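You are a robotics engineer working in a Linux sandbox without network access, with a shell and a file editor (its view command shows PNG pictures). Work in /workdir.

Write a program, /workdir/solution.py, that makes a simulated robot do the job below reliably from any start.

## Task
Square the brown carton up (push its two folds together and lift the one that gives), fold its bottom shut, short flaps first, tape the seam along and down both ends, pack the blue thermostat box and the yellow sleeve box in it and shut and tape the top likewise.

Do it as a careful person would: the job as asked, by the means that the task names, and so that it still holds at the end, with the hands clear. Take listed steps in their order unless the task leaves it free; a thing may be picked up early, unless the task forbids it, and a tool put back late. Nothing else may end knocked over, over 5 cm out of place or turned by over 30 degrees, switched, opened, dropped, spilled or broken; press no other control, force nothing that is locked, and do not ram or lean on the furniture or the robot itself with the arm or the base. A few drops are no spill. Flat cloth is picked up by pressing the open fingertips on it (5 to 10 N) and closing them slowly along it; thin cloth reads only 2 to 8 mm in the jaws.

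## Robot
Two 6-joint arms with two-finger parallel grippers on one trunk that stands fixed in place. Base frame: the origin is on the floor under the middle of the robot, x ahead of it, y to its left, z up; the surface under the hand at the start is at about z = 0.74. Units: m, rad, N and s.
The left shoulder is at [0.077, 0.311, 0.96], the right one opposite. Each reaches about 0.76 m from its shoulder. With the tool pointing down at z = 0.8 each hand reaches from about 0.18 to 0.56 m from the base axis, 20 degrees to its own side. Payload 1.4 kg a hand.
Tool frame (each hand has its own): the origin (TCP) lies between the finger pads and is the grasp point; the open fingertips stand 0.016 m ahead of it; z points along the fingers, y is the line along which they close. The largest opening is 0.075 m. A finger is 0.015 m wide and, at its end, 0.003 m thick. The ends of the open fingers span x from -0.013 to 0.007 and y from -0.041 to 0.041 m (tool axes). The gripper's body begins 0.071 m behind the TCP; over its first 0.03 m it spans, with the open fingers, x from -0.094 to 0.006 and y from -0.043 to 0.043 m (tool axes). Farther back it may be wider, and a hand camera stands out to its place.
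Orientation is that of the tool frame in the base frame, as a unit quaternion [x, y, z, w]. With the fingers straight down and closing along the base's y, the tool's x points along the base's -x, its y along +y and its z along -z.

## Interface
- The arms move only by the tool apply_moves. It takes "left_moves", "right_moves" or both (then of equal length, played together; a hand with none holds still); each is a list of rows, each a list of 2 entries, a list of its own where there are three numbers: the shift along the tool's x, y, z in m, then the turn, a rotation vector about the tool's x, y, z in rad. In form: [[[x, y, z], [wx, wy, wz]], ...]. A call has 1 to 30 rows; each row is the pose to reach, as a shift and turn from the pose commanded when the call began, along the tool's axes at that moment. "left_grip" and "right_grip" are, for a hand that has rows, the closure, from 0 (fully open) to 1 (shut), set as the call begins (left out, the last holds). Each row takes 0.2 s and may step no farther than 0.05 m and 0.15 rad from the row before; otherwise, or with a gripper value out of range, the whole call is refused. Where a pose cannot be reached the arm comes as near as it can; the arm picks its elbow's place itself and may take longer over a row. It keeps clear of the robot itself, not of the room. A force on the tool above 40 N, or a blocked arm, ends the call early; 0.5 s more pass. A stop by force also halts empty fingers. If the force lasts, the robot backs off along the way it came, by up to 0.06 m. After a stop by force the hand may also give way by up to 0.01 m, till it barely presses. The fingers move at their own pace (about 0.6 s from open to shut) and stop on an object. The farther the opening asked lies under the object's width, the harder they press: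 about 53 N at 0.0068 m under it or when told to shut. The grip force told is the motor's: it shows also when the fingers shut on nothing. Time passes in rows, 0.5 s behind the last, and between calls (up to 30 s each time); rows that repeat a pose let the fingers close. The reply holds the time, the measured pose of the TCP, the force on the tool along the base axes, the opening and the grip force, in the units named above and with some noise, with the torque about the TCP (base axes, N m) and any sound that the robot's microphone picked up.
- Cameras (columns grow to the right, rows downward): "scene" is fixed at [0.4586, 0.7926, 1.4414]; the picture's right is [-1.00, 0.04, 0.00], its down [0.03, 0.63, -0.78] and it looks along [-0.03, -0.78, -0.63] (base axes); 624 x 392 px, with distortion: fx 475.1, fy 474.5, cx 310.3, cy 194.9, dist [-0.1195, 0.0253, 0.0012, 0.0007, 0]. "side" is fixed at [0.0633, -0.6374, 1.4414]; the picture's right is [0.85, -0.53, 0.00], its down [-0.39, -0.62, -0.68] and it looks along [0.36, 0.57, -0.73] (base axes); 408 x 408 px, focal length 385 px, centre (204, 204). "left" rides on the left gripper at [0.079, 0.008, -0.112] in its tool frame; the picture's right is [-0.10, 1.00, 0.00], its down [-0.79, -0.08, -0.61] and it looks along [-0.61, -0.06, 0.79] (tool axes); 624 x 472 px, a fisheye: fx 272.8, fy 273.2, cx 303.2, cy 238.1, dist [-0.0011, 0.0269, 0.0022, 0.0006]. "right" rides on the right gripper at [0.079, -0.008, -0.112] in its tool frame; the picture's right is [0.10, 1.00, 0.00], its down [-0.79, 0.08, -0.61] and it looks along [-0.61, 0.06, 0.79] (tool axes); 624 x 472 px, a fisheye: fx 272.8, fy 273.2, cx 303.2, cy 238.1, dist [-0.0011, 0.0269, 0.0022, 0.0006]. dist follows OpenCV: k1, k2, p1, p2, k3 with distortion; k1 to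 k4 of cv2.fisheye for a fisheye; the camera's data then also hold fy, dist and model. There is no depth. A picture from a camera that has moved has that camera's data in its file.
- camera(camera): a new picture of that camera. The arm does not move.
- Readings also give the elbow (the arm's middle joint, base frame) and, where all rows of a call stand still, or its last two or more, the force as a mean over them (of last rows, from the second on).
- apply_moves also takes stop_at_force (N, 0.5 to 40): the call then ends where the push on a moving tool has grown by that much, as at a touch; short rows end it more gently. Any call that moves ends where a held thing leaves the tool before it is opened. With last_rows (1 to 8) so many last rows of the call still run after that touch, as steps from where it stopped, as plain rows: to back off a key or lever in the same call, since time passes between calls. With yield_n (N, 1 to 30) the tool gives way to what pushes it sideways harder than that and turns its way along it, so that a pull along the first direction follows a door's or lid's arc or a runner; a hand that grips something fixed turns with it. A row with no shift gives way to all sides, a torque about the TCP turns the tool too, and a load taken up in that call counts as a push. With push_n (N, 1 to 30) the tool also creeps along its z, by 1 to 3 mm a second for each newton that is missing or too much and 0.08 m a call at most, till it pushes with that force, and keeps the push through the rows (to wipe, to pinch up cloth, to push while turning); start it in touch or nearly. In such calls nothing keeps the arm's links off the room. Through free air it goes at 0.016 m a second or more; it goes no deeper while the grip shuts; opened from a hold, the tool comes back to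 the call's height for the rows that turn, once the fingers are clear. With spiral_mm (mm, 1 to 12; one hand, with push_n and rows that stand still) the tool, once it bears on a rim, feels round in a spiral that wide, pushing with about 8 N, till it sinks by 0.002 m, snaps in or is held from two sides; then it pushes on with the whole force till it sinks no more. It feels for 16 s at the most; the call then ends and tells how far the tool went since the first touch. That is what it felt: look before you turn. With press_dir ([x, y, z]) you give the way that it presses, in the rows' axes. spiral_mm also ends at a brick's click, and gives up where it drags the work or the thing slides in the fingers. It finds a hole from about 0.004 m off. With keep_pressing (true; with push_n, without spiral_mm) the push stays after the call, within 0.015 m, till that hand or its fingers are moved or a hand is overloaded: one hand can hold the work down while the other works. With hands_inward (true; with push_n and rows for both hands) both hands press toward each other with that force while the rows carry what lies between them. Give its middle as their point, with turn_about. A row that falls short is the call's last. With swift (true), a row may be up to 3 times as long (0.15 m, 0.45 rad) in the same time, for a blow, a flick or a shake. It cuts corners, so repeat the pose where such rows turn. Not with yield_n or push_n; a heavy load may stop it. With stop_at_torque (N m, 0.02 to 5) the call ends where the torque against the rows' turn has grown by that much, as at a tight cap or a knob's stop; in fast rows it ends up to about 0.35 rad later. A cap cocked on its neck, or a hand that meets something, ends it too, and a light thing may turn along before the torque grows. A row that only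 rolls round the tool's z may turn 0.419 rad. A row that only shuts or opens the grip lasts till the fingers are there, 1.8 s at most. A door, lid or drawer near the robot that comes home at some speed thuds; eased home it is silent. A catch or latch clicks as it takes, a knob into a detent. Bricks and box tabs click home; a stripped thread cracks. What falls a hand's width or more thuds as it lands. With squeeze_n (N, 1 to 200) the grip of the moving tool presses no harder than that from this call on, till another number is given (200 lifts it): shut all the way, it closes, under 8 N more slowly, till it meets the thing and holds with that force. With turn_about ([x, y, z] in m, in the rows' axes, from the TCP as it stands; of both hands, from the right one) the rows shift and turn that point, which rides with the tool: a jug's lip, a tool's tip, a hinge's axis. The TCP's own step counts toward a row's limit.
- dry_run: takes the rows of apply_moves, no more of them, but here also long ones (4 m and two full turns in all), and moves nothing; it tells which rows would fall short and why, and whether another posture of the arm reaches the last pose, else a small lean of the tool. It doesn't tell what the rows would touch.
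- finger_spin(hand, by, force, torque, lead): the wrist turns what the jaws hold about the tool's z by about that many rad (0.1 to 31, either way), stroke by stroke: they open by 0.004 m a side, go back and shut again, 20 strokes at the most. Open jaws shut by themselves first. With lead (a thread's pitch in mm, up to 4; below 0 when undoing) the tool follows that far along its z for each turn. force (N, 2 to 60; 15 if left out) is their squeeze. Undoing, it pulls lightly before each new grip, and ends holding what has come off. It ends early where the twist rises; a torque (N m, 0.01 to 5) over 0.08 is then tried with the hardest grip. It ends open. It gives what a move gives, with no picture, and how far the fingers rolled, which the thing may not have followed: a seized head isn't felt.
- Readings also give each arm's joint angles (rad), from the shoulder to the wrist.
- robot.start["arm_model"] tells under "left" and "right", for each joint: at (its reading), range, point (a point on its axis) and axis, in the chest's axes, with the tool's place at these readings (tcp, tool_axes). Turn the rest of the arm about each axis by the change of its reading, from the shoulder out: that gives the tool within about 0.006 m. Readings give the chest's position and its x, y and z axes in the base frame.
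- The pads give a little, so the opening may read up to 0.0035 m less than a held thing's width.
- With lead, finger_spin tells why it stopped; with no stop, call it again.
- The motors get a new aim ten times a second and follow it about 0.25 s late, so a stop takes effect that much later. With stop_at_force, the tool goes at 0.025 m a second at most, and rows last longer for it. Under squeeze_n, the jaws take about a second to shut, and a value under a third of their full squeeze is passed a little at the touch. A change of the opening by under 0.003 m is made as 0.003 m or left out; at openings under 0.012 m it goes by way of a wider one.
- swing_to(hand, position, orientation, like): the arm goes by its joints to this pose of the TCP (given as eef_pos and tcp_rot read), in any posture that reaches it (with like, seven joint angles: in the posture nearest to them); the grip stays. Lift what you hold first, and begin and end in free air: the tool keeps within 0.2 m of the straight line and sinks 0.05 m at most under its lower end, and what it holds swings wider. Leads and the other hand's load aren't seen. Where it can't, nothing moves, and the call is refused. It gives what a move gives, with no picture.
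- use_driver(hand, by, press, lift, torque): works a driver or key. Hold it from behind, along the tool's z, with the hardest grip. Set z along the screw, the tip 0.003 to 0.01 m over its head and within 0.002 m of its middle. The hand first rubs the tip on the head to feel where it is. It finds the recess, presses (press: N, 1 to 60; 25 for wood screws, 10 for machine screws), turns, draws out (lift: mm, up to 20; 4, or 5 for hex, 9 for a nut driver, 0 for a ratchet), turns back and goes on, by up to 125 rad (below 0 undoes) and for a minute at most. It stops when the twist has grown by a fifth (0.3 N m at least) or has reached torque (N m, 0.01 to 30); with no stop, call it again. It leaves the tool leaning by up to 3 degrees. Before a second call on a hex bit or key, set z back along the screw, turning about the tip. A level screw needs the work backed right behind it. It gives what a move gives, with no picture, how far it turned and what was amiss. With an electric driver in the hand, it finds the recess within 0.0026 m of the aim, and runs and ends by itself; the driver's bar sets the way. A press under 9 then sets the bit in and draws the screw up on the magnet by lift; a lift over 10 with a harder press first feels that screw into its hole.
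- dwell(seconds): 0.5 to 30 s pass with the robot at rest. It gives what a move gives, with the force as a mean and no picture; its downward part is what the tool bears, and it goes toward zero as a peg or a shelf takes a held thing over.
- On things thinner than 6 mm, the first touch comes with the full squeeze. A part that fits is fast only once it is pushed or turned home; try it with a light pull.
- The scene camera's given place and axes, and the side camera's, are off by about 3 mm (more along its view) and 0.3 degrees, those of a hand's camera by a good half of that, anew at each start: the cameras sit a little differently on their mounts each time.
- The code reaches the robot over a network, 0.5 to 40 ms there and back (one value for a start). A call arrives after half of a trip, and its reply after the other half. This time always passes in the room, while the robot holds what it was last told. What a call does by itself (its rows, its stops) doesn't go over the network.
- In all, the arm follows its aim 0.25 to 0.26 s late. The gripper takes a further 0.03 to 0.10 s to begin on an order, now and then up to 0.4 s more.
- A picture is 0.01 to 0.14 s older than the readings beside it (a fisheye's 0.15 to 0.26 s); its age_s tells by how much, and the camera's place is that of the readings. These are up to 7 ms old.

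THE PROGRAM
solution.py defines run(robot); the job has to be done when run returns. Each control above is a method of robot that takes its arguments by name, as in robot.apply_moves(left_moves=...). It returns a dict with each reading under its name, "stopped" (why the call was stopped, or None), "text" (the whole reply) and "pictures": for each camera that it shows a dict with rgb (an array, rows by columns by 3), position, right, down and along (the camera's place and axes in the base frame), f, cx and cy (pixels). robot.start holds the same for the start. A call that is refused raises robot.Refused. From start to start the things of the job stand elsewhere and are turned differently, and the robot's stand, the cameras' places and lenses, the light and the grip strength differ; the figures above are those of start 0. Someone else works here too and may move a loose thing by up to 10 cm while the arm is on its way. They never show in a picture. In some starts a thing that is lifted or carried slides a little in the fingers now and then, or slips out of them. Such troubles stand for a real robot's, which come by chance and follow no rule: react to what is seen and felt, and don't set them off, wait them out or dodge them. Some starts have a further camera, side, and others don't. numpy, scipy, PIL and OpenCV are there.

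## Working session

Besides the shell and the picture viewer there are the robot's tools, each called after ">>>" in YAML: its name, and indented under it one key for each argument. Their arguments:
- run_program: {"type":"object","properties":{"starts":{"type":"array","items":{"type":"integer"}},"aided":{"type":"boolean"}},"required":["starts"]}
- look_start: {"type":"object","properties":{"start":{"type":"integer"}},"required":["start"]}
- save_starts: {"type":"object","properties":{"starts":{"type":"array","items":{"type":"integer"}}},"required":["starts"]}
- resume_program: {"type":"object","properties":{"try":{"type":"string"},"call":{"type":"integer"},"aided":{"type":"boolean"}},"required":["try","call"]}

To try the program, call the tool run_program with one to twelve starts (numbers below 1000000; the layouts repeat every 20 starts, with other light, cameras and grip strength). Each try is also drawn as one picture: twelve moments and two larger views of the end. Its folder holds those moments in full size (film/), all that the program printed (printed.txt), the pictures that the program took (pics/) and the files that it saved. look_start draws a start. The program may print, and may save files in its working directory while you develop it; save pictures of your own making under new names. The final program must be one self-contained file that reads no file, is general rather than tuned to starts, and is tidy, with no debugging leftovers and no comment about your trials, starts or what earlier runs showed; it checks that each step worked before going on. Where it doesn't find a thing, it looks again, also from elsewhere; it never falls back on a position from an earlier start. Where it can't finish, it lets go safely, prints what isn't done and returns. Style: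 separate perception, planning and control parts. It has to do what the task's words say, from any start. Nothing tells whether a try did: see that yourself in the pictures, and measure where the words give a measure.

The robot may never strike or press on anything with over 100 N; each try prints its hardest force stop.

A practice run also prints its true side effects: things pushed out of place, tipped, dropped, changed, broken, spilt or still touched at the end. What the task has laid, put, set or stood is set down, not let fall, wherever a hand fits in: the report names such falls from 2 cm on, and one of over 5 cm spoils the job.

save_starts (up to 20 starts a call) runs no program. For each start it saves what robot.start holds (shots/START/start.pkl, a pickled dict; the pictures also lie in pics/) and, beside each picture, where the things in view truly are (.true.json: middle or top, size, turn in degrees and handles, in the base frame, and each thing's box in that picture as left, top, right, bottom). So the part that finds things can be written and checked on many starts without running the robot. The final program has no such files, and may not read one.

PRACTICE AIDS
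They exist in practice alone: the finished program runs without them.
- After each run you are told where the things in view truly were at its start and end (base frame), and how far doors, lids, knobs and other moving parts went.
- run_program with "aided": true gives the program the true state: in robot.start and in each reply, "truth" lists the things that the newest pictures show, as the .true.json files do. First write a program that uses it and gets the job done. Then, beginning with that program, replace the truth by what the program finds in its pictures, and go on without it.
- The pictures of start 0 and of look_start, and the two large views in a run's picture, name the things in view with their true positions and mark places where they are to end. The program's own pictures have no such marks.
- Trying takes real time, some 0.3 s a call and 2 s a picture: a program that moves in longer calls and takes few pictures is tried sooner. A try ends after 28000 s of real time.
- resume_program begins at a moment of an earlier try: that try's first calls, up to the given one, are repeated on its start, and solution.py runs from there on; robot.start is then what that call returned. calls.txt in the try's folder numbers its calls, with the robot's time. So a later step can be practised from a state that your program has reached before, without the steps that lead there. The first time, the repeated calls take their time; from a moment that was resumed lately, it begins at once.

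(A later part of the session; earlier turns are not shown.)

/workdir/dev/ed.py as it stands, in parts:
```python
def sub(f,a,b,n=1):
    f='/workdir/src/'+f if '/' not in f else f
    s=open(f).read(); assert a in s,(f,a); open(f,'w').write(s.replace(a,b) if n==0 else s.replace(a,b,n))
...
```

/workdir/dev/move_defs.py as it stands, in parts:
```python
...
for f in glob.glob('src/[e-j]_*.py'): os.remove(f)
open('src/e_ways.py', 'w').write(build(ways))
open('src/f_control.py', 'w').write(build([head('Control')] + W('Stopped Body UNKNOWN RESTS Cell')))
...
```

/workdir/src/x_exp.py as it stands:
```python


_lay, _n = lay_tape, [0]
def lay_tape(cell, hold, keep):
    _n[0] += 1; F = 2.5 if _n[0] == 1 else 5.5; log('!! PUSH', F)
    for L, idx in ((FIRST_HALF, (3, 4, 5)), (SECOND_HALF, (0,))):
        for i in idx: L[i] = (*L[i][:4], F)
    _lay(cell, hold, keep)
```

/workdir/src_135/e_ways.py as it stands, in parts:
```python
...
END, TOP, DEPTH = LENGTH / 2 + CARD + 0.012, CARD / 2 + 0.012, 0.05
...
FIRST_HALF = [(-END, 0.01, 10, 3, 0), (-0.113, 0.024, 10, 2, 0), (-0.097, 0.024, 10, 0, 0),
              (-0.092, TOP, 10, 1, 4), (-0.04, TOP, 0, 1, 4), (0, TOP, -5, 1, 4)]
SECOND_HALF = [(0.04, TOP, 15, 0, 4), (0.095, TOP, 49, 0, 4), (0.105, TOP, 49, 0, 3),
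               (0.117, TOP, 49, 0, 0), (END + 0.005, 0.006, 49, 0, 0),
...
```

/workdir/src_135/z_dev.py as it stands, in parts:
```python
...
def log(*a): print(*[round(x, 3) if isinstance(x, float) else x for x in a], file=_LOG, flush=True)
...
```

>>> run_program:
  starts: [7023,7015,6027,7004,7012,7018]
  aided: true

```text
start 7023: the program ran to its end; ended at 768 s after 430 calls; force stops 0; side effects: none; picture: runs/138_start7023/film.png
truly, at the start (base frame, m): brown carton middle [0.402, -0.27, 0.742], turned -87.0 degrees; blue thermostat box middle [0.558, -0.058, 0.76], turned -14.0 degrees; brown carton inside top [0.358, -0.273, 0.818], turned -87.0 degrees; yellow sleeve box middle [0.393, -0.032, 0.76], turned 112.0 degrees; brown carton back bottom flap middle [0.322, -0.425, 0.751], turned to 0.0 degrees (shut 90.0, open 0.0); brown carton front bottom flap middle [0.314, -0.275, 0.742], turned to 0.0 degrees (shut 90.0, open 0.0); brown carton left bottom flap middle [0.316, -0.245, 0.748], turned to 0.0 degrees (shut 90.0, open 0.0); brown carton back wall middle [0.411, -0.42, 0.751], turned to 178.0 degrees (shut 90.0, open 0.0); brown carton left wall middle [0.401, -0.24, 0.748], turned to 2.0 degrees (shut 90.0, open 0.0); brown carton back top flap middle [0.5, -0.415, 0.751], turned to 0.0 degrees (shut 90.0, open 0.0); brown carton front top flap middle [0.491, -0.265, 0.742], turned to 0.0 degrees (shut 90.0, open 0.0); brown carton left top flap middle [0.486, -0.235, 0.748], turned to 0.0 degrees (shut 90.0, open 0.0)
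truly, at the end (base frame, m): brown carton middle [0.451, -0.06, 0.792], turned -54.0 degrees; brown carton left wall middle [0.326, -0.019, 0.792], turned to 89.6 degrees (shut 90.0, open 0.0); brown carton left top flap middle [0.349, -0.049, 0.839], turned to 89.9 degrees (shut 90.0, open 0.0); brown carton right wall middle [0.452, -0.192, 0.792], turned to 89.6 degrees (shut 90.0, open 0.0); red tape gun middle [0.455, -0.641, 0.769], turned 35.0 degrees; leaflet middle [0.781, -0.445, 0.873], turned -88.0 degrees; brown carton right top flap middle [0.429, -0.161, 0.839], turned to 89.9 degrees (shut 90.0, open 0.0); brown carton front top flap middle [0.42, -0.082, 0.843], turned to 90.2 degrees (shut 90.0, open 0.0); brown carton back top flap middle [0.358, -0.128, 0.843], turned to 90.2 degrees (shut 90.0, open 0.0); brown carton back wall middle [0.327, -0.151, 0.792], turned to 90.4 degrees (shut 90.0, open 0.0)
truly, parts that move: brown carton back bottom flap turns from 90 (shut) to 0 (open) degrees: 0 at the start, -23.7 to 90.3 on the way, 90 at the end; brown carton front bottom flap turns from 90 (shut) to 0 (open) degrees: 0 at the start, -1.5 to 90.3 on the way, 90 at the end; brown carton left bottom flap turns from 90 (shut) to 0 (open) degrees: 0 at the start, 0 to 103.5 on the way, 89.7 at the end; brown carton back wall turns from 90 (shut) to 0 (open) degrees: 178 at the start, 48.5 to 178 on the way, 90.4 at the end; brown carton left wall turns from 90 (shut) to 0 (open) degrees: 2 at the start, 2 to 131.5 on the way, 89.6 at the end; brown carton back top flap turns from 90 (shut) to 0 (open) degrees: 0 at the start, 0 to 90.3 on the way, 90.2 at the end; brown carton front top flap turns from 90 (shut) to 0 (open) degrees: 0 at the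 start, -20.9 to 90.2 on the way, 90.2 at the end; brown carton left top flap turns from 90 (shut) to 0 (open) degrees: 0 at the start, 0 to 98.1 on the way, 89.9 at the end

start 7015: the program ran to its end; ended at 773 s after 432 calls; force stops 0; side effects: none; picture: runs/138_start7015/film.png
truly, at the start (base frame, m): brown carton middle [0.47, -0.241, 0.742], turned -89.0 degrees; blue thermostat box middle [0.514, -0.06, 0.76], turned 163.0 degrees; brown carton inside top [0.425, -0.242, 0.818], turned -89.0 degrees; yellow sleeve box middle [0.422, 0.086, 0.76], turned -17.0 degrees; brown carton left bottom flap middle [0.384, -0.212, 0.748], turned to 0.0 degrees (shut 90.0, open 0.0); brown carton front bottom flap middle [0.381, -0.242, 0.742], turned to 0.0 degrees (shut 90.0, open 0.0); brown carton left wall middle [0.469, -0.211, 0.748], turned to 2.0 degrees (shut 90.0, open 0.0); brown carton back bottom flap middle [0.383, -0.392, 0.751], turned to 0.0 degrees (shut 90.0, open 0.0); brown carton back wall middle [0.472, -0.391, 0.751], turned to 178.0 degrees (shut 90.0, open 0.0); brown carton left top flap middle [0.554, -0.209, 0.748], turned to 0.0 degrees (shut 90.0, open 0.0); brown carton front top flap middle [0.559, -0.239, 0.742], turned to 0.0 degrees (shut 90.0, open 0.0); brown carton back top flap middle [0.561, -0.389, 0.751], turned to 0.0 degrees (shut 90.0, open 0.0); leaflet middle [0.72, -0.27, 0.873], turned -94.0 degrees; red tape gun middle [0.46, -0.589, 0.769], turned -2.0 degrees
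truly, at the end (base frame, m): brown carton middle [0.454, -0.058, 0.792], turned -54.0 degrees; brown carton right wall middle [0.455, -0.19, 0.792], turned to 89.6 degrees (shut 90.0, open 0.0); brown carton right top flap middle [0.433, -0.159, 0.839], turned to 89.9 degrees (shut 90.0, open 0.0); brown carton left wall middle [0.329, -0.018, 0.792], turned to 89.6 degrees (shut 90.0, open 0.0); leaflet middle [0.72, -0.27, 0.873], turned -94.0 degrees; brown carton left top flap middle [0.351, -0.048, 0.839], turned to 89.9 degrees (shut 90.0, open 0.0); brown carton back top flap middle [0.361, -0.127, 0.843], turned to 90.2 degrees (shut 90.0, open 0.0); brown carton front top flap middle [0.423, -0.081, 0.843], turned to 90.1 degrees (shut 90.0, open 0.0); brown carton back wall middle [0.33, -0.15, 0.792], turned to 90.4 degrees (shut 90.0, open 0.0); red tape gun middle [0.451, -0.592, 0.769], turned 32.0 degrees
truly, parts that move: brown carton left bottom flap turns from 90 (shut) to 0 (open) degrees: 0 at the start, 0 to 106.6 on the way, 89.7 at the end; brown carton front bottom flap turns from 90 (shut) to 0 (open) degrees: 0 at the start, 0 to 90.3 on the way, 90 at the end; brown carton left wall turns from 90 (shut) to 0 (open) degrees: 2 at the start, 2 to 133.7 on the way, 89.6 at the end; brown carton back bottom flap turns from 90 (shut) to 0 (open) degrees: 0 at the start, -23.9 to 90.3 on the way, 90 at the end; brown carton back wall turns from 90 (shut) to 0 (open) degrees: 178 at the start, 46.3 to 178 on the way, 90.4 at the end; brown carton left top flap turns from 90 (shut) to 0 (open) degrees: 0 at the start, 0 to 98.2 on the way, 89.9 at the end; brown carton front top flap turns from 90 (shut) to 0 (open) degrees: 0 at the start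, -14.6 to 90.1 on the way, 90.1 at the end; brown carton back top flap turns from 90 (shut) to 0 (open) degrees: 0 at the start, 0 to 90.3 on the way, 90.2 at the end

start 6027: the program ran to its end; ended at 813 s after 459 calls; force stops 0; side effects: none; picture: runs/138_start6027/film.png
truly, at the start (base frame, m): brown carton middle [0.381, -0.248, 0.742], turned -60.0 degrees; blue thermostat box middle [0.63, -0.067, 0.76], turned -34.0 degrees; brown carton inside top [0.342, -0.271, 0.818], turned -60.0 degrees; yellow sleeve box middle [0.441, -0.027, 0.76], turned 6.0 degrees; brown carton front bottom flap middle [0.304, -0.293, 0.742], turned to 0.0 degrees (shut 90.0, open 0.0); brown carton left bottom flap middle [0.292, -0.265, 0.748], turned to 0.0 degrees (shut 90.0, open 0.0); brown carton back bottom flap middle [0.379, -0.423, 0.751], turned to 0.0 degrees (shut 90.0, open 0.0); brown carton left wall middle [0.365, -0.222, 0.748], turned to 2.0 degrees (shut 90.0, open 0.0); brown carton back wall middle [0.456, -0.378, 0.751], turned to 178.0 degrees (shut 90.0, open 0.0); brown carton left top flap middle [0.439, -0.18, 0.748], turned to 0.0 degrees (shut 90.0, open 0.0); brown carton front top flap middle [0.457, -0.204, 0.742], turned to 0.0 degrees (shut 90.0, open 0.0); brown carton back top flap middle [0.533, -0.334, 0.751], turned to 0.0 degrees (shut 90.0, open 0.0)
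truly, at the end (base frame, m): brown carton middle [0.449, -0.059, 0.792], turned -54.0 degrees; brown carton left wall middle [0.325, -0.017, 0.792], turned to 89.6 degrees (shut 90.0, open 0.0); brown carton left top flap middle [0.347, -0.048, 0.839], turned to 90.0 degrees (shut 90.0, open 0.0); red tape gun middle [0.482, -0.62, 0.769], turned 35.0 degrees; brown carton right wall middle [0.45, -0.191, 0.792], turned to 89.6 degrees (shut 90.0, open 0.0); brown carton right top flap middle [0.427, -0.16, 0.839], turned to 90.0 degrees (shut 90.0, open 0.0); brown carton front top flap middle [0.418, -0.081, 0.843], turned to 90.3 degrees (shut 90.0, open 0.0); brown carton back top flap middle [0.356, -0.127, 0.843], turned to 90.3 degrees (shut 90.0, open 0.0); leaflet middle [0.832, -0.306, 0.873], turned -89.0 degrees; brown carton back wall middle [0.325, -0.149, 0.792], turned to 90.4 degrees (shut 90.0, open 0.0)
truly, parts that move: brown carton front bottom flap turns from 90 (shut) to 0 (open) degrees: 0 at the start, -1.5 to 90.3 on the way, 90 at the end; brown carton left bottom flap turns from 90 (shut) to 0 (open) degrees: 0 at the start, 0 to 104 on the way, 89.7 at the end; brown carton back bottom flap turns from 90 (shut) to 0 (open) degrees: 0 at the start, -23.9 to 90.3 on the way, 90 at the end; brown carton left wall turns from 90 (shut) to 0 (open) degrees: 2 at the start, 2 to 132.2 on the way, 89.6 at the end; brown carton back wall turns from 90 (shut) to 0 (open) degrees: 178 at the start, 47.8 to 178 on the way, 90.4 at the end; brown carton left top flap turns from 90 (shut) to 0 (open) degrees: 0 at the start, 0 to 98.2 on the way, 90 at the end; brown carton front top flap turns from 90 (shut) to 0 (open) degrees: 0 at the start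, -24.4 to 90.3 on the way, 90.3 at the end; brown carton back top flap turns from 90 (shut) to 0 (open) degrees: 0 at the start, 0 to 90.3 on the way, 90.3 at the end

start 7004: the program ran to its end; ended at 925 s after 527 calls; force stops 0; side effects: none; picture: runs/138_start7004/film.png
truly, at the start (base frame, m): brown carton middle [0.314, -0.172, 0.742], turned -84.0 degrees; blue thermostat box middle [0.305, 0.028, 0.76], turned -161.0 degrees; brown carton inside top [0.27, -0.177, 0.818], turned -84.0 degrees; yellow sleeve box middle [0.371, 0.174, 0.76], turned 172.0 degrees; brown carton back wall middle [0.33, -0.321, 0.751], turned to 178.0 degrees (shut 90.0, open 0.0); brown carton left wall middle [0.311, -0.142, 0.748], turned to 2.0 degrees (shut 90.0, open 0.0); brown carton back bottom flap middle [0.241, -0.33, 0.751], turned to 0.0 degrees (shut 90.0, open 0.0); brown carton front bottom flap middle [0.226, -0.181, 0.742], turned to 0.0 degrees (shut 90.0, open 0.0); brown carton back top flap middle [0.418, -0.312, 0.751], turned to 0.0 degrees (shut 90.0, open 0.0); brown carton left bottom flap middle [0.227, -0.151, 0.748], turned to 0.0 degrees (shut 90.0, open 0.0); brown carton front top flap middle [0.403, -0.163, 0.742], turned to 0.0 degrees (shut 90.0, open 0.0); brown carton left top flap middle [0.396, -0.133, 0.748], turned to 0.0 degrees (shut 90.0, open 0.0); leaflet middle [0.586, -0.114, 0.873], turned -89.0 degrees; red tape gun middle [0.371, -0.587, 0.769], turned -12.0 degrees
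truly, at the end (base frame, m): brown carton middle [0.411, -0.04, 0.792], turned -56.0 degrees; brown carton right wall middle [0.408, -0.172, 0.792], turned to 89.5 degrees (shut 90.0, open 0.0); brown carton right top flap middle [0.386, -0.14, 0.839], turned to 90.0 degrees (shut 90.0, open 0.0); brown carton left wall middle [0.288, 0.005, 0.792], turned to 89.5 degrees (shut 90.0, open 0.0); brown carton left top flap middle [0.31, -0.026, 0.839], turned to 90.0 degrees (shut 90.0, open 0.0); leaflet middle [0.597, -0.114, 0.873], turned -92.0 degrees; brown carton right bottom flap middle [0.386, -0.14, 0.745], turned to 89.7 degrees (shut 90.0, open 0.0); brown carton front top flap middle [0.38, -0.061, 0.843], turned to 90.3 degrees (shut 90.0, open 0.0); brown carton back top flap middle [0.316, -0.105, 0.843], turned to 90.3 degrees (shut 90.0, open 0.0); brown carton back wall middle [0.285, -0.127, 0.792], turned to 90.5 degrees (shut 90.0, open 0.0); red tape gun middle [0.356, -0.586, 0.769], turned 34.0 degrees
truly, parts that move: brown carton back wall turns from 90 (shut) to 0 (open) degrees: 178 at the start, 49.7 to 178 on the way, 90.5 at the end; brown carton left wall turns from 90 (shut) to 0 (open) degrees: 2 at the start, 2 to 130.3 on the way, 89.5 at the end; brown carton back bottom flap turns from 90 (shut) to 0 (open) degrees: 0 at the start, -41.2 to 90.1 on the way, 89.9 at the end; brown carton front bottom flap turns from 90 (shut) to 0 (open) degrees: 0 at the start, -1.5 to 90 on the way, 90 at the end; brown carton back top flap turns from 90 (shut) to 0 (open) degrees: 0 at the start, -1.6 to 90.3 on the way, 90.3 at the end; brown carton left bottom flap turns from 90 (shut) to 0 (open) degrees: 0 at the start, 0 to 97.4 on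 the way, 89.7 at the end; brown carton front top flap turns from 90 (shut) to 0 (open) degrees: 0 at the start, -25.7 to 90.3 on the way, 90.3 at the end; brown carton left top flap turns from 90 (shut) to 0 (open) degrees: 0 at the start, -0.5 to 97.6 on the way, 90 at the end
Trying again: the tape does not stick all along.

start 7012: the program ran to its end; ended at 996 s after 546 calls; force stops 0; side effects: none; picture: runs/138_start7012/film.png
truly, at the start (base frame, m): brown carton middle [0.345, -0.226, 0.742], turned -102.0 degrees; blue thermostat box middle [0.278, 0.025, 0.76], turned 143.0 degrees; brown carton inside top [0.301, -0.217, 0.818], turned -102.0 degrees; yellow sleeve box middle [0.502, 0.158, 0.76], turned -85.0 degrees; brown carton back wall middle [0.315, -0.373, 0.751], turned to 178.0 degrees (shut 90.0, open 0.0); brown carton back top flap middle [0.402, -0.391, 0.751], turned to 0.0 degrees (shut 90.0, open 0.0); brown carton back bottom flap middle [0.228, -0.355, 0.751], turned to 0.0 degrees (shut 90.0, open 0.0); brown carton left wall middle [0.351, -0.196, 0.748], turned to 2.0 degrees (shut 90.0, open 0.0); brown carton front top flap middle [0.432, -0.244, 0.742], turned to 0.0 degrees (shut 90.0, open 0.0); brown carton left top flap middle [0.434, -0.213, 0.748], turned to 0.0 degrees (shut 90.0, open 0.0); brown carton front bottom flap middle [0.258, -0.208, 0.742], turned to 0.0 degrees (shut 90.0, open 0.0); brown carton left bottom flap middle [0.268, -0.179, 0.748], turned to 0.0 degrees (shut 90.0, open 0.0); leaflet middle [0.602, -0.258, 0.873], turned -105.0 degrees; red tape gun middle [0.454, -0.584, 0.769], turned -5.0 degrees
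truly, at the end (base frame, m): brown carton middle [0.456, -0.063, 0.792], turned -59.0 degrees; brown carton right top flap middle [0.425, -0.162, 0.839], turned to 90.0 degrees (shut 90.0, open 0.0); brown carton right wall middle [0.445, -0.195, 0.793], turned to 89.6 degrees (shut 90.0, open 0.0); leaflet middle [0.604, -0.259, 0.873], turned -106.0 degrees; brown carton right bottom flap middle [0.425, -0.162, 0.746], turned to 89.7 degrees (shut 90.0, open 0.0); brown carton front top flap middle [0.423, -0.083, 0.843], turned to 90.3 degrees (shut 90.0, open 0.0); brown carton back top flap middle [0.357, -0.123, 0.843], turned to 90.3 degrees (shut 90.0, open 0.0); brown carton left wall middle [0.336, -0.011, 0.793], turned to 89.6 degrees (shut 90.0, open 0.0); brown carton left top flap middle [0.356, -0.044, 0.839], turned to 90.0 degrees (shut 90.0, open 0.0); brown carton back wall middle [0.324, -0.143, 0.793], turned to 90.4 degrees (shut 90.0, open 0.0); brown carton front bottom flap middle [0.423, -0.083, 0.742], turned to 89.9 degrees (shut 90.0, open 0.0); brown carton back bottom flap middle [0.357, -0.123, 0.742], turned to 89.9 degrees (shut 90.0, open 0.0); red tape gun middle [0.45, -0.587, 0.769], turned 34.0 degrees
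truly, parts that move: brown carton back wall turns from 90 (shut) to 0 (open) degrees: 178 at the start, 48.5 to 178 on the way, 90.4 at the end; brown carton back top flap turns from 90 (shut) to 0 (open) degrees: 0 at the start, 0 to 90.3 on the way, 90.3 at the end; brown carton back bottom flap turns from 90 (shut) to 0 (open) degrees: 0 at the start, -33.7 to 90 on the way, 89.9 at the end; brown carton left wall turns from 90 (shut) to 0 (open) degrees: 2 at the start, 2 to 131.5 on the way, 89.6 at the end; brown carton front top flap turns from 90 (shut) to 0 (open) degrees: 0 at the start, -17.3 to 90.3 on the way, 90.3 at the end; brown carton left top flap turns from 90 (shut) to 0 (open) degrees: 0 at the start, -0.5 to 98 on the way, 90 at the end; brown carton front bottom flap turns from 90 (shut) to 0 (open) degrees: 0 at the start, -1.5 to 89.9 on the way, 89.9 at the end; brown carton left bottom flap turns from 90 (shut) to 0 (open) degrees: 0 at the start, 0 to 100.1 on the way, 89.7 at the end
Trying again: the yellow sleeve box is not between the fingers.
Trying again: the yellow sleeve box is on its side.

start 7018: the program ran to its end; ended at 761 s after 426 calls; force stops 0; side effects: none; picture: runs/138_start7018/film.png
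truly, at the start (base frame, m): brown carton middle [0.295, -0.155, 0.742], turned -90.0 degrees; blue thermostat box middle [0.447, 0.05, 0.76], turned -2.0 degrees; brown carton inside top [0.25, -0.155, 0.818], turned -90.0 degrees; yellow sleeve box middle [0.309, 0.179, 0.76], turned -102.0 degrees; brown carton left top flap middle [0.38, -0.125, 0.748], turned to 0.0 degrees (shut 90.0, open 0.0); brown carton front top flap middle [0.384, -0.155, 0.742], turned to 0.0 degrees (shut 90.0, open 0.0); brown carton left wall middle [0.295, -0.125, 0.748], turned to 2.0 degrees (shut 90.0, open 0.0); brown carton back top flap middle [0.384, -0.305, 0.751], turned to 0.0 degrees (shut 90.0, open 0.0); brown carton back wall middle [0.295, -0.305, 0.751], turned to 178.0 degrees (shut 90.0, open 0.0); brown carton left bottom flap middle [0.21, -0.125, 0.748], turned to 0.0 degrees (shut 90.0, open 0.0); brown carton front bottom flap middle [0.206, -0.155, 0.742], turned to 0.0 degrees (shut 90.0, open 0.0); brown carton right top flap middle [0.38, -0.335, 0.744], turned to -0.0 degrees (shut 90.0, open 0.0); brown carton right wall middle [0.295, -0.335, 0.744], turned to 2.0 degrees (shut 90.0, open 0.0); brown carton back bottom flap middle [0.206, -0.305, 0.751], turned to 0.0 degrees (shut 90.0, open 0.0); brown carton right bottom flap middle [0.21, -0.335, 0.744], turned to -0.0 degrees (shut 90.0, open 0.0); leaflet middle [0.669, -0.25, 0.873], turned -90.0 degrees
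truly, at the end (base frame, m): brown carton middle [0.463, -0.081, 0.792], turned -61.0 degrees; brown carton left wall middle [0.343, -0.027, 0.792], turned to 89.6 degrees (shut 90.0, open 0.0); leaflet middle [0.669, -0.25, 0.873], turned -90.0 degrees; brown carton right wall middle [0.448, -0.213, 0.792], turned to 89.6 degrees (shut 90.0, open 0.0); brown carton left top flap middle [0.362, -0.06, 0.839], turned to 90.0 degrees (shut 90.0, open 0.0); brown carton right top flap middle [0.43, -0.18, 0.839], turned to 90.0 degrees (shut 90.0, open 0.0); red tape gun middle [0.332, -0.594, 0.769], turned 10.0 degrees; brown carton front top flap middle [0.429, -0.1, 0.843], turned to 90.3 degrees (shut 90.0, open 0.0); brown carton back top flap middle [0.362, -0.139, 0.843], turned to 90.3 degrees (shut 90.0, open 0.0); brown carton back wall middle [0.329, -0.158, 0.792], turned to 90.4 degrees (shut 90.0, open 0.0)
truly, parts that move: brown carton left top flap turns from 90 (shut) to 0 (open) degrees: 0 at the start, -0.3 to 98 on the way, 90 at the end; brown carton front top flap turns from 90 (shut) to 0 (open) degrees: 0 at the start, -0.3 to 90.3 on the way, 90.3 at the end; brown carton left wall turns from 90 (shut) to 0 (open) degrees: 2 at the start, 2 to 131.5 on the way, 89.6 at the end; brown carton back top flap turns from 90 (shut) to 0 (open) degrees: 0 at the start, -0.1 to 90.3 on the way, 90.3 at the end; brown carton back wall turns from 90 (shut) to 0 (open) degrees: 178 at the start, 48.5 to 178 on the way, 90.4 at the end; brown carton left bottom flap turns from 90 (shut) to 0 (open) degrees: 0 at the start, 0 to 102 on the way, 89.7 at the end; brown carton front bottom flap turns from 90 (shut) to 0 (open) degrees: 0 at the start,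 -1.5 to 90.3 on the way, 90 at the end; brown carton right top flap turns from 90 (shut) to 0 (open) degrees: -0 at the start, -0.1 to 96.6 on the way, 90 at the end
```

```bash
cd /workdir && cat > dev/rol <<'EOF'
#!/usr/bin/env python3
import sys,re
for d in sys.argv[1:]:
    o=''
    for l in open(d+'/log.txt'):
        if 'PUSH' in l: o+='\n'+d[-4:]+' '+l.split('PUSH')[1].strip()+':'
        m=re.match(r'\s+roller \[(.*?)\]',l)
        if m: o+=' ('+','.join('%d'%float(v) for v in m.group(1).split())+')'
        if l.startswith('tape ['): o+='\n     '+re.sub(r'\.? +',' ',l.strip())
    print(o.strip('\n'))
EOF
chmod +x dev/rol; dev/rol runs/138_start*
```

```text
6027 2.5: (-1,-150,-47) (1,-121,-48) (-2,-121,-7) (0,9,15) (-6,87,16) (-4,114,-49) (-1,120,-49)
     tape [67 63 61 91 89 87 82 80 79 79 76 76 74 74 72 15 15.]
6027 5.5: (0,-148,-45) (1,-119,-48) (-3,-119,-6) (6,4,15) (-7,87,14) (0,121,-53) (2,127,-51)
     tape [50 50 49 85 82 74 83 80 80 80 80 78 79 78 77 74 69.]
7004 2.5: (1,-149,-40) (1,-119,-41) (4,-116,5) (-6,7,14) (-3,96,16) (-4,113,-41) (-1,118,-44)
     tape [21 38 63 91 88 89 40 2 2 2 1 1 70 81 80 80 81.]
     tape [22 39 65 90 88 88 63 2 2 2 3 5 64 81 80 80 82.]
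     tape [23 39 66 90 88 89 74 7 6 3 3 5 63 81 80 80 82.]
     tape [47 64 66 87 90 92 53 2 1 1 0 1 73 82 82 80 82.]
     tape [48 62 70 87 90 92 62 2 1 2 3 4 69 82 82 79 83.]
     tape [48 62 70 87 90 92 65 6 5 2 3 4 69 83 82 79 83.]
7004 5.5: (0,-146,-41) (1,-120,-45) (0,-120,-1) (-1,5,14) (-4,98,15) (-7,119,-44) (-1,122,-45)
     tape [ 27 34 44 87 93 91 82 78 81 81 82 79 83 81 84 130 78.]
7004 5.5: (0,-144,-41) (1,-119,-43) (1,-118,0) (-3,4,13) (-7,95,14) (-4,123,-47) (-5,126,-49)
     tape [ 46 27 33 90 88 83 88 84 83 82 80 78 78 94 137 77 78.]
7012 2.5: (1,-150,-43) (3,-120,-44) (2,-121,-1) (3,8,17) (0,88,17) (1,120,-50) (4,119,-48)
     tape [38 30 34 85 87 89 88 91 89 87 89 87 84 84 84 82 77.]
7012 5.5: (5,-149,-41) (7,-121,-43) (4,-119,0) (5,0,14) (3,90,14) (7,121,-49) (8,125,-49)
     tape [43 20 27 67 64 60 88 86 85 83 83 82 81 79 76 77 65.]
7015 2.5: (0,-152,-46) (3,-122,-51) (-1,-122,-8) (9,2,15) (1,83,15) (5,114,-51) (7,118,-52)
     tape [54 52 52 91 94 92 85 85 83 83 83 82 81 85 83 81 80.]
7015 5.5: (-1,-153,-45) (3,-124,-49) (1,-122,-8) (10,-7,14) (-4,81,14) (6,118,-54) (7,122,-51)
     tape [38 32 40 84 80 70 83 83 82 82 79 79 80 82 79 77 77.]
7018 2.5: (-4,-152,-45) (-2,-120,-47) (-5,-121,-5) (-3,3,14) (-9,84,15) (-7,113,-47) (-4,119,-49)
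     tape [48 41 36 86 91 92 78 78 79 81 82 81 80 81 81 80 80.]
7018 5.5: (0,-149,-44) (0,-120,-47) (-4,-120,-7) (0,-3,13) (-8,85,14) (-5,123,-54) (-2,127,-51)
     tape [44 48 56 83 81 75 78 79 79 82 81 82 81 82 80 81 80.]
7023 2.5: (2,-147,-43) (0,-120,-45) (1,-119,-4) (1,4,15) (-4,86,15) (-2,120,-49) (1,124,-50)
     tape [54 55 59 90 94 94 70 68 67 68 69 69 71 70 69 71 70.]
7023 5.5: (1,-148,-44) (1,-121,-47) (1,-120,-4) (4,1,14) (-4,86,15) (0,120,-52) (1,126,-53)
     tape [50 50 59 87 87 83 72 69 71 70 71 71 73 73 73 72 72.]
```

```bash
cd /workdir && rm -f src/x_exp.py && python3 - <<'EOF'
exec(open('dev/ed.py').read())
sub('e_ways.py','(-0.092, TOP, 10, 1, 4), (-0.04, TOP, 0, 1, 4), (0, TOP, -5, 1, 4)]','(-0.092, TOP, 10, 1, 5.5), (-0.04, TOP, 0, 1, 5.5), (0, TOP, -5, 1, 5.5)]')
sub('e_ways.py','[(0.04, TOP, 15, 0, 4),','[(0.04, TOP, 15, 0, 5.5),')
EOF
dev/final.sh; cp solution.py final_139.py; cp -r src src_139; diff final_135.py solution.py; awk 'length>100' solution.py | wc -l
```

```text
3051 solution.py
1772,1773c1772,1773
<               (-0.092, TOP, 10, 1, 4), (-0.04, TOP, 0, 1, 4), (0, TOP, -5, 1, 4)]
< SECOND_HALF = [(0.04, TOP, 15, 0, 4), (0.095, TOP, 49, 0, 4), (0.105, TOP, 49, 0, 3),
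---
>               (-0.092, TOP, 10, 1, 5.5), (-0.04, TOP, 0, 1, 5.5), (0, TOP, -5, 1, 5.5)]
> SECOND_HALF = [(0.04, TOP, 15, 0, 5.5), (0.095, TOP, 49, 0, 4), (0.105, TOP, 49, 0, 3),
0
```

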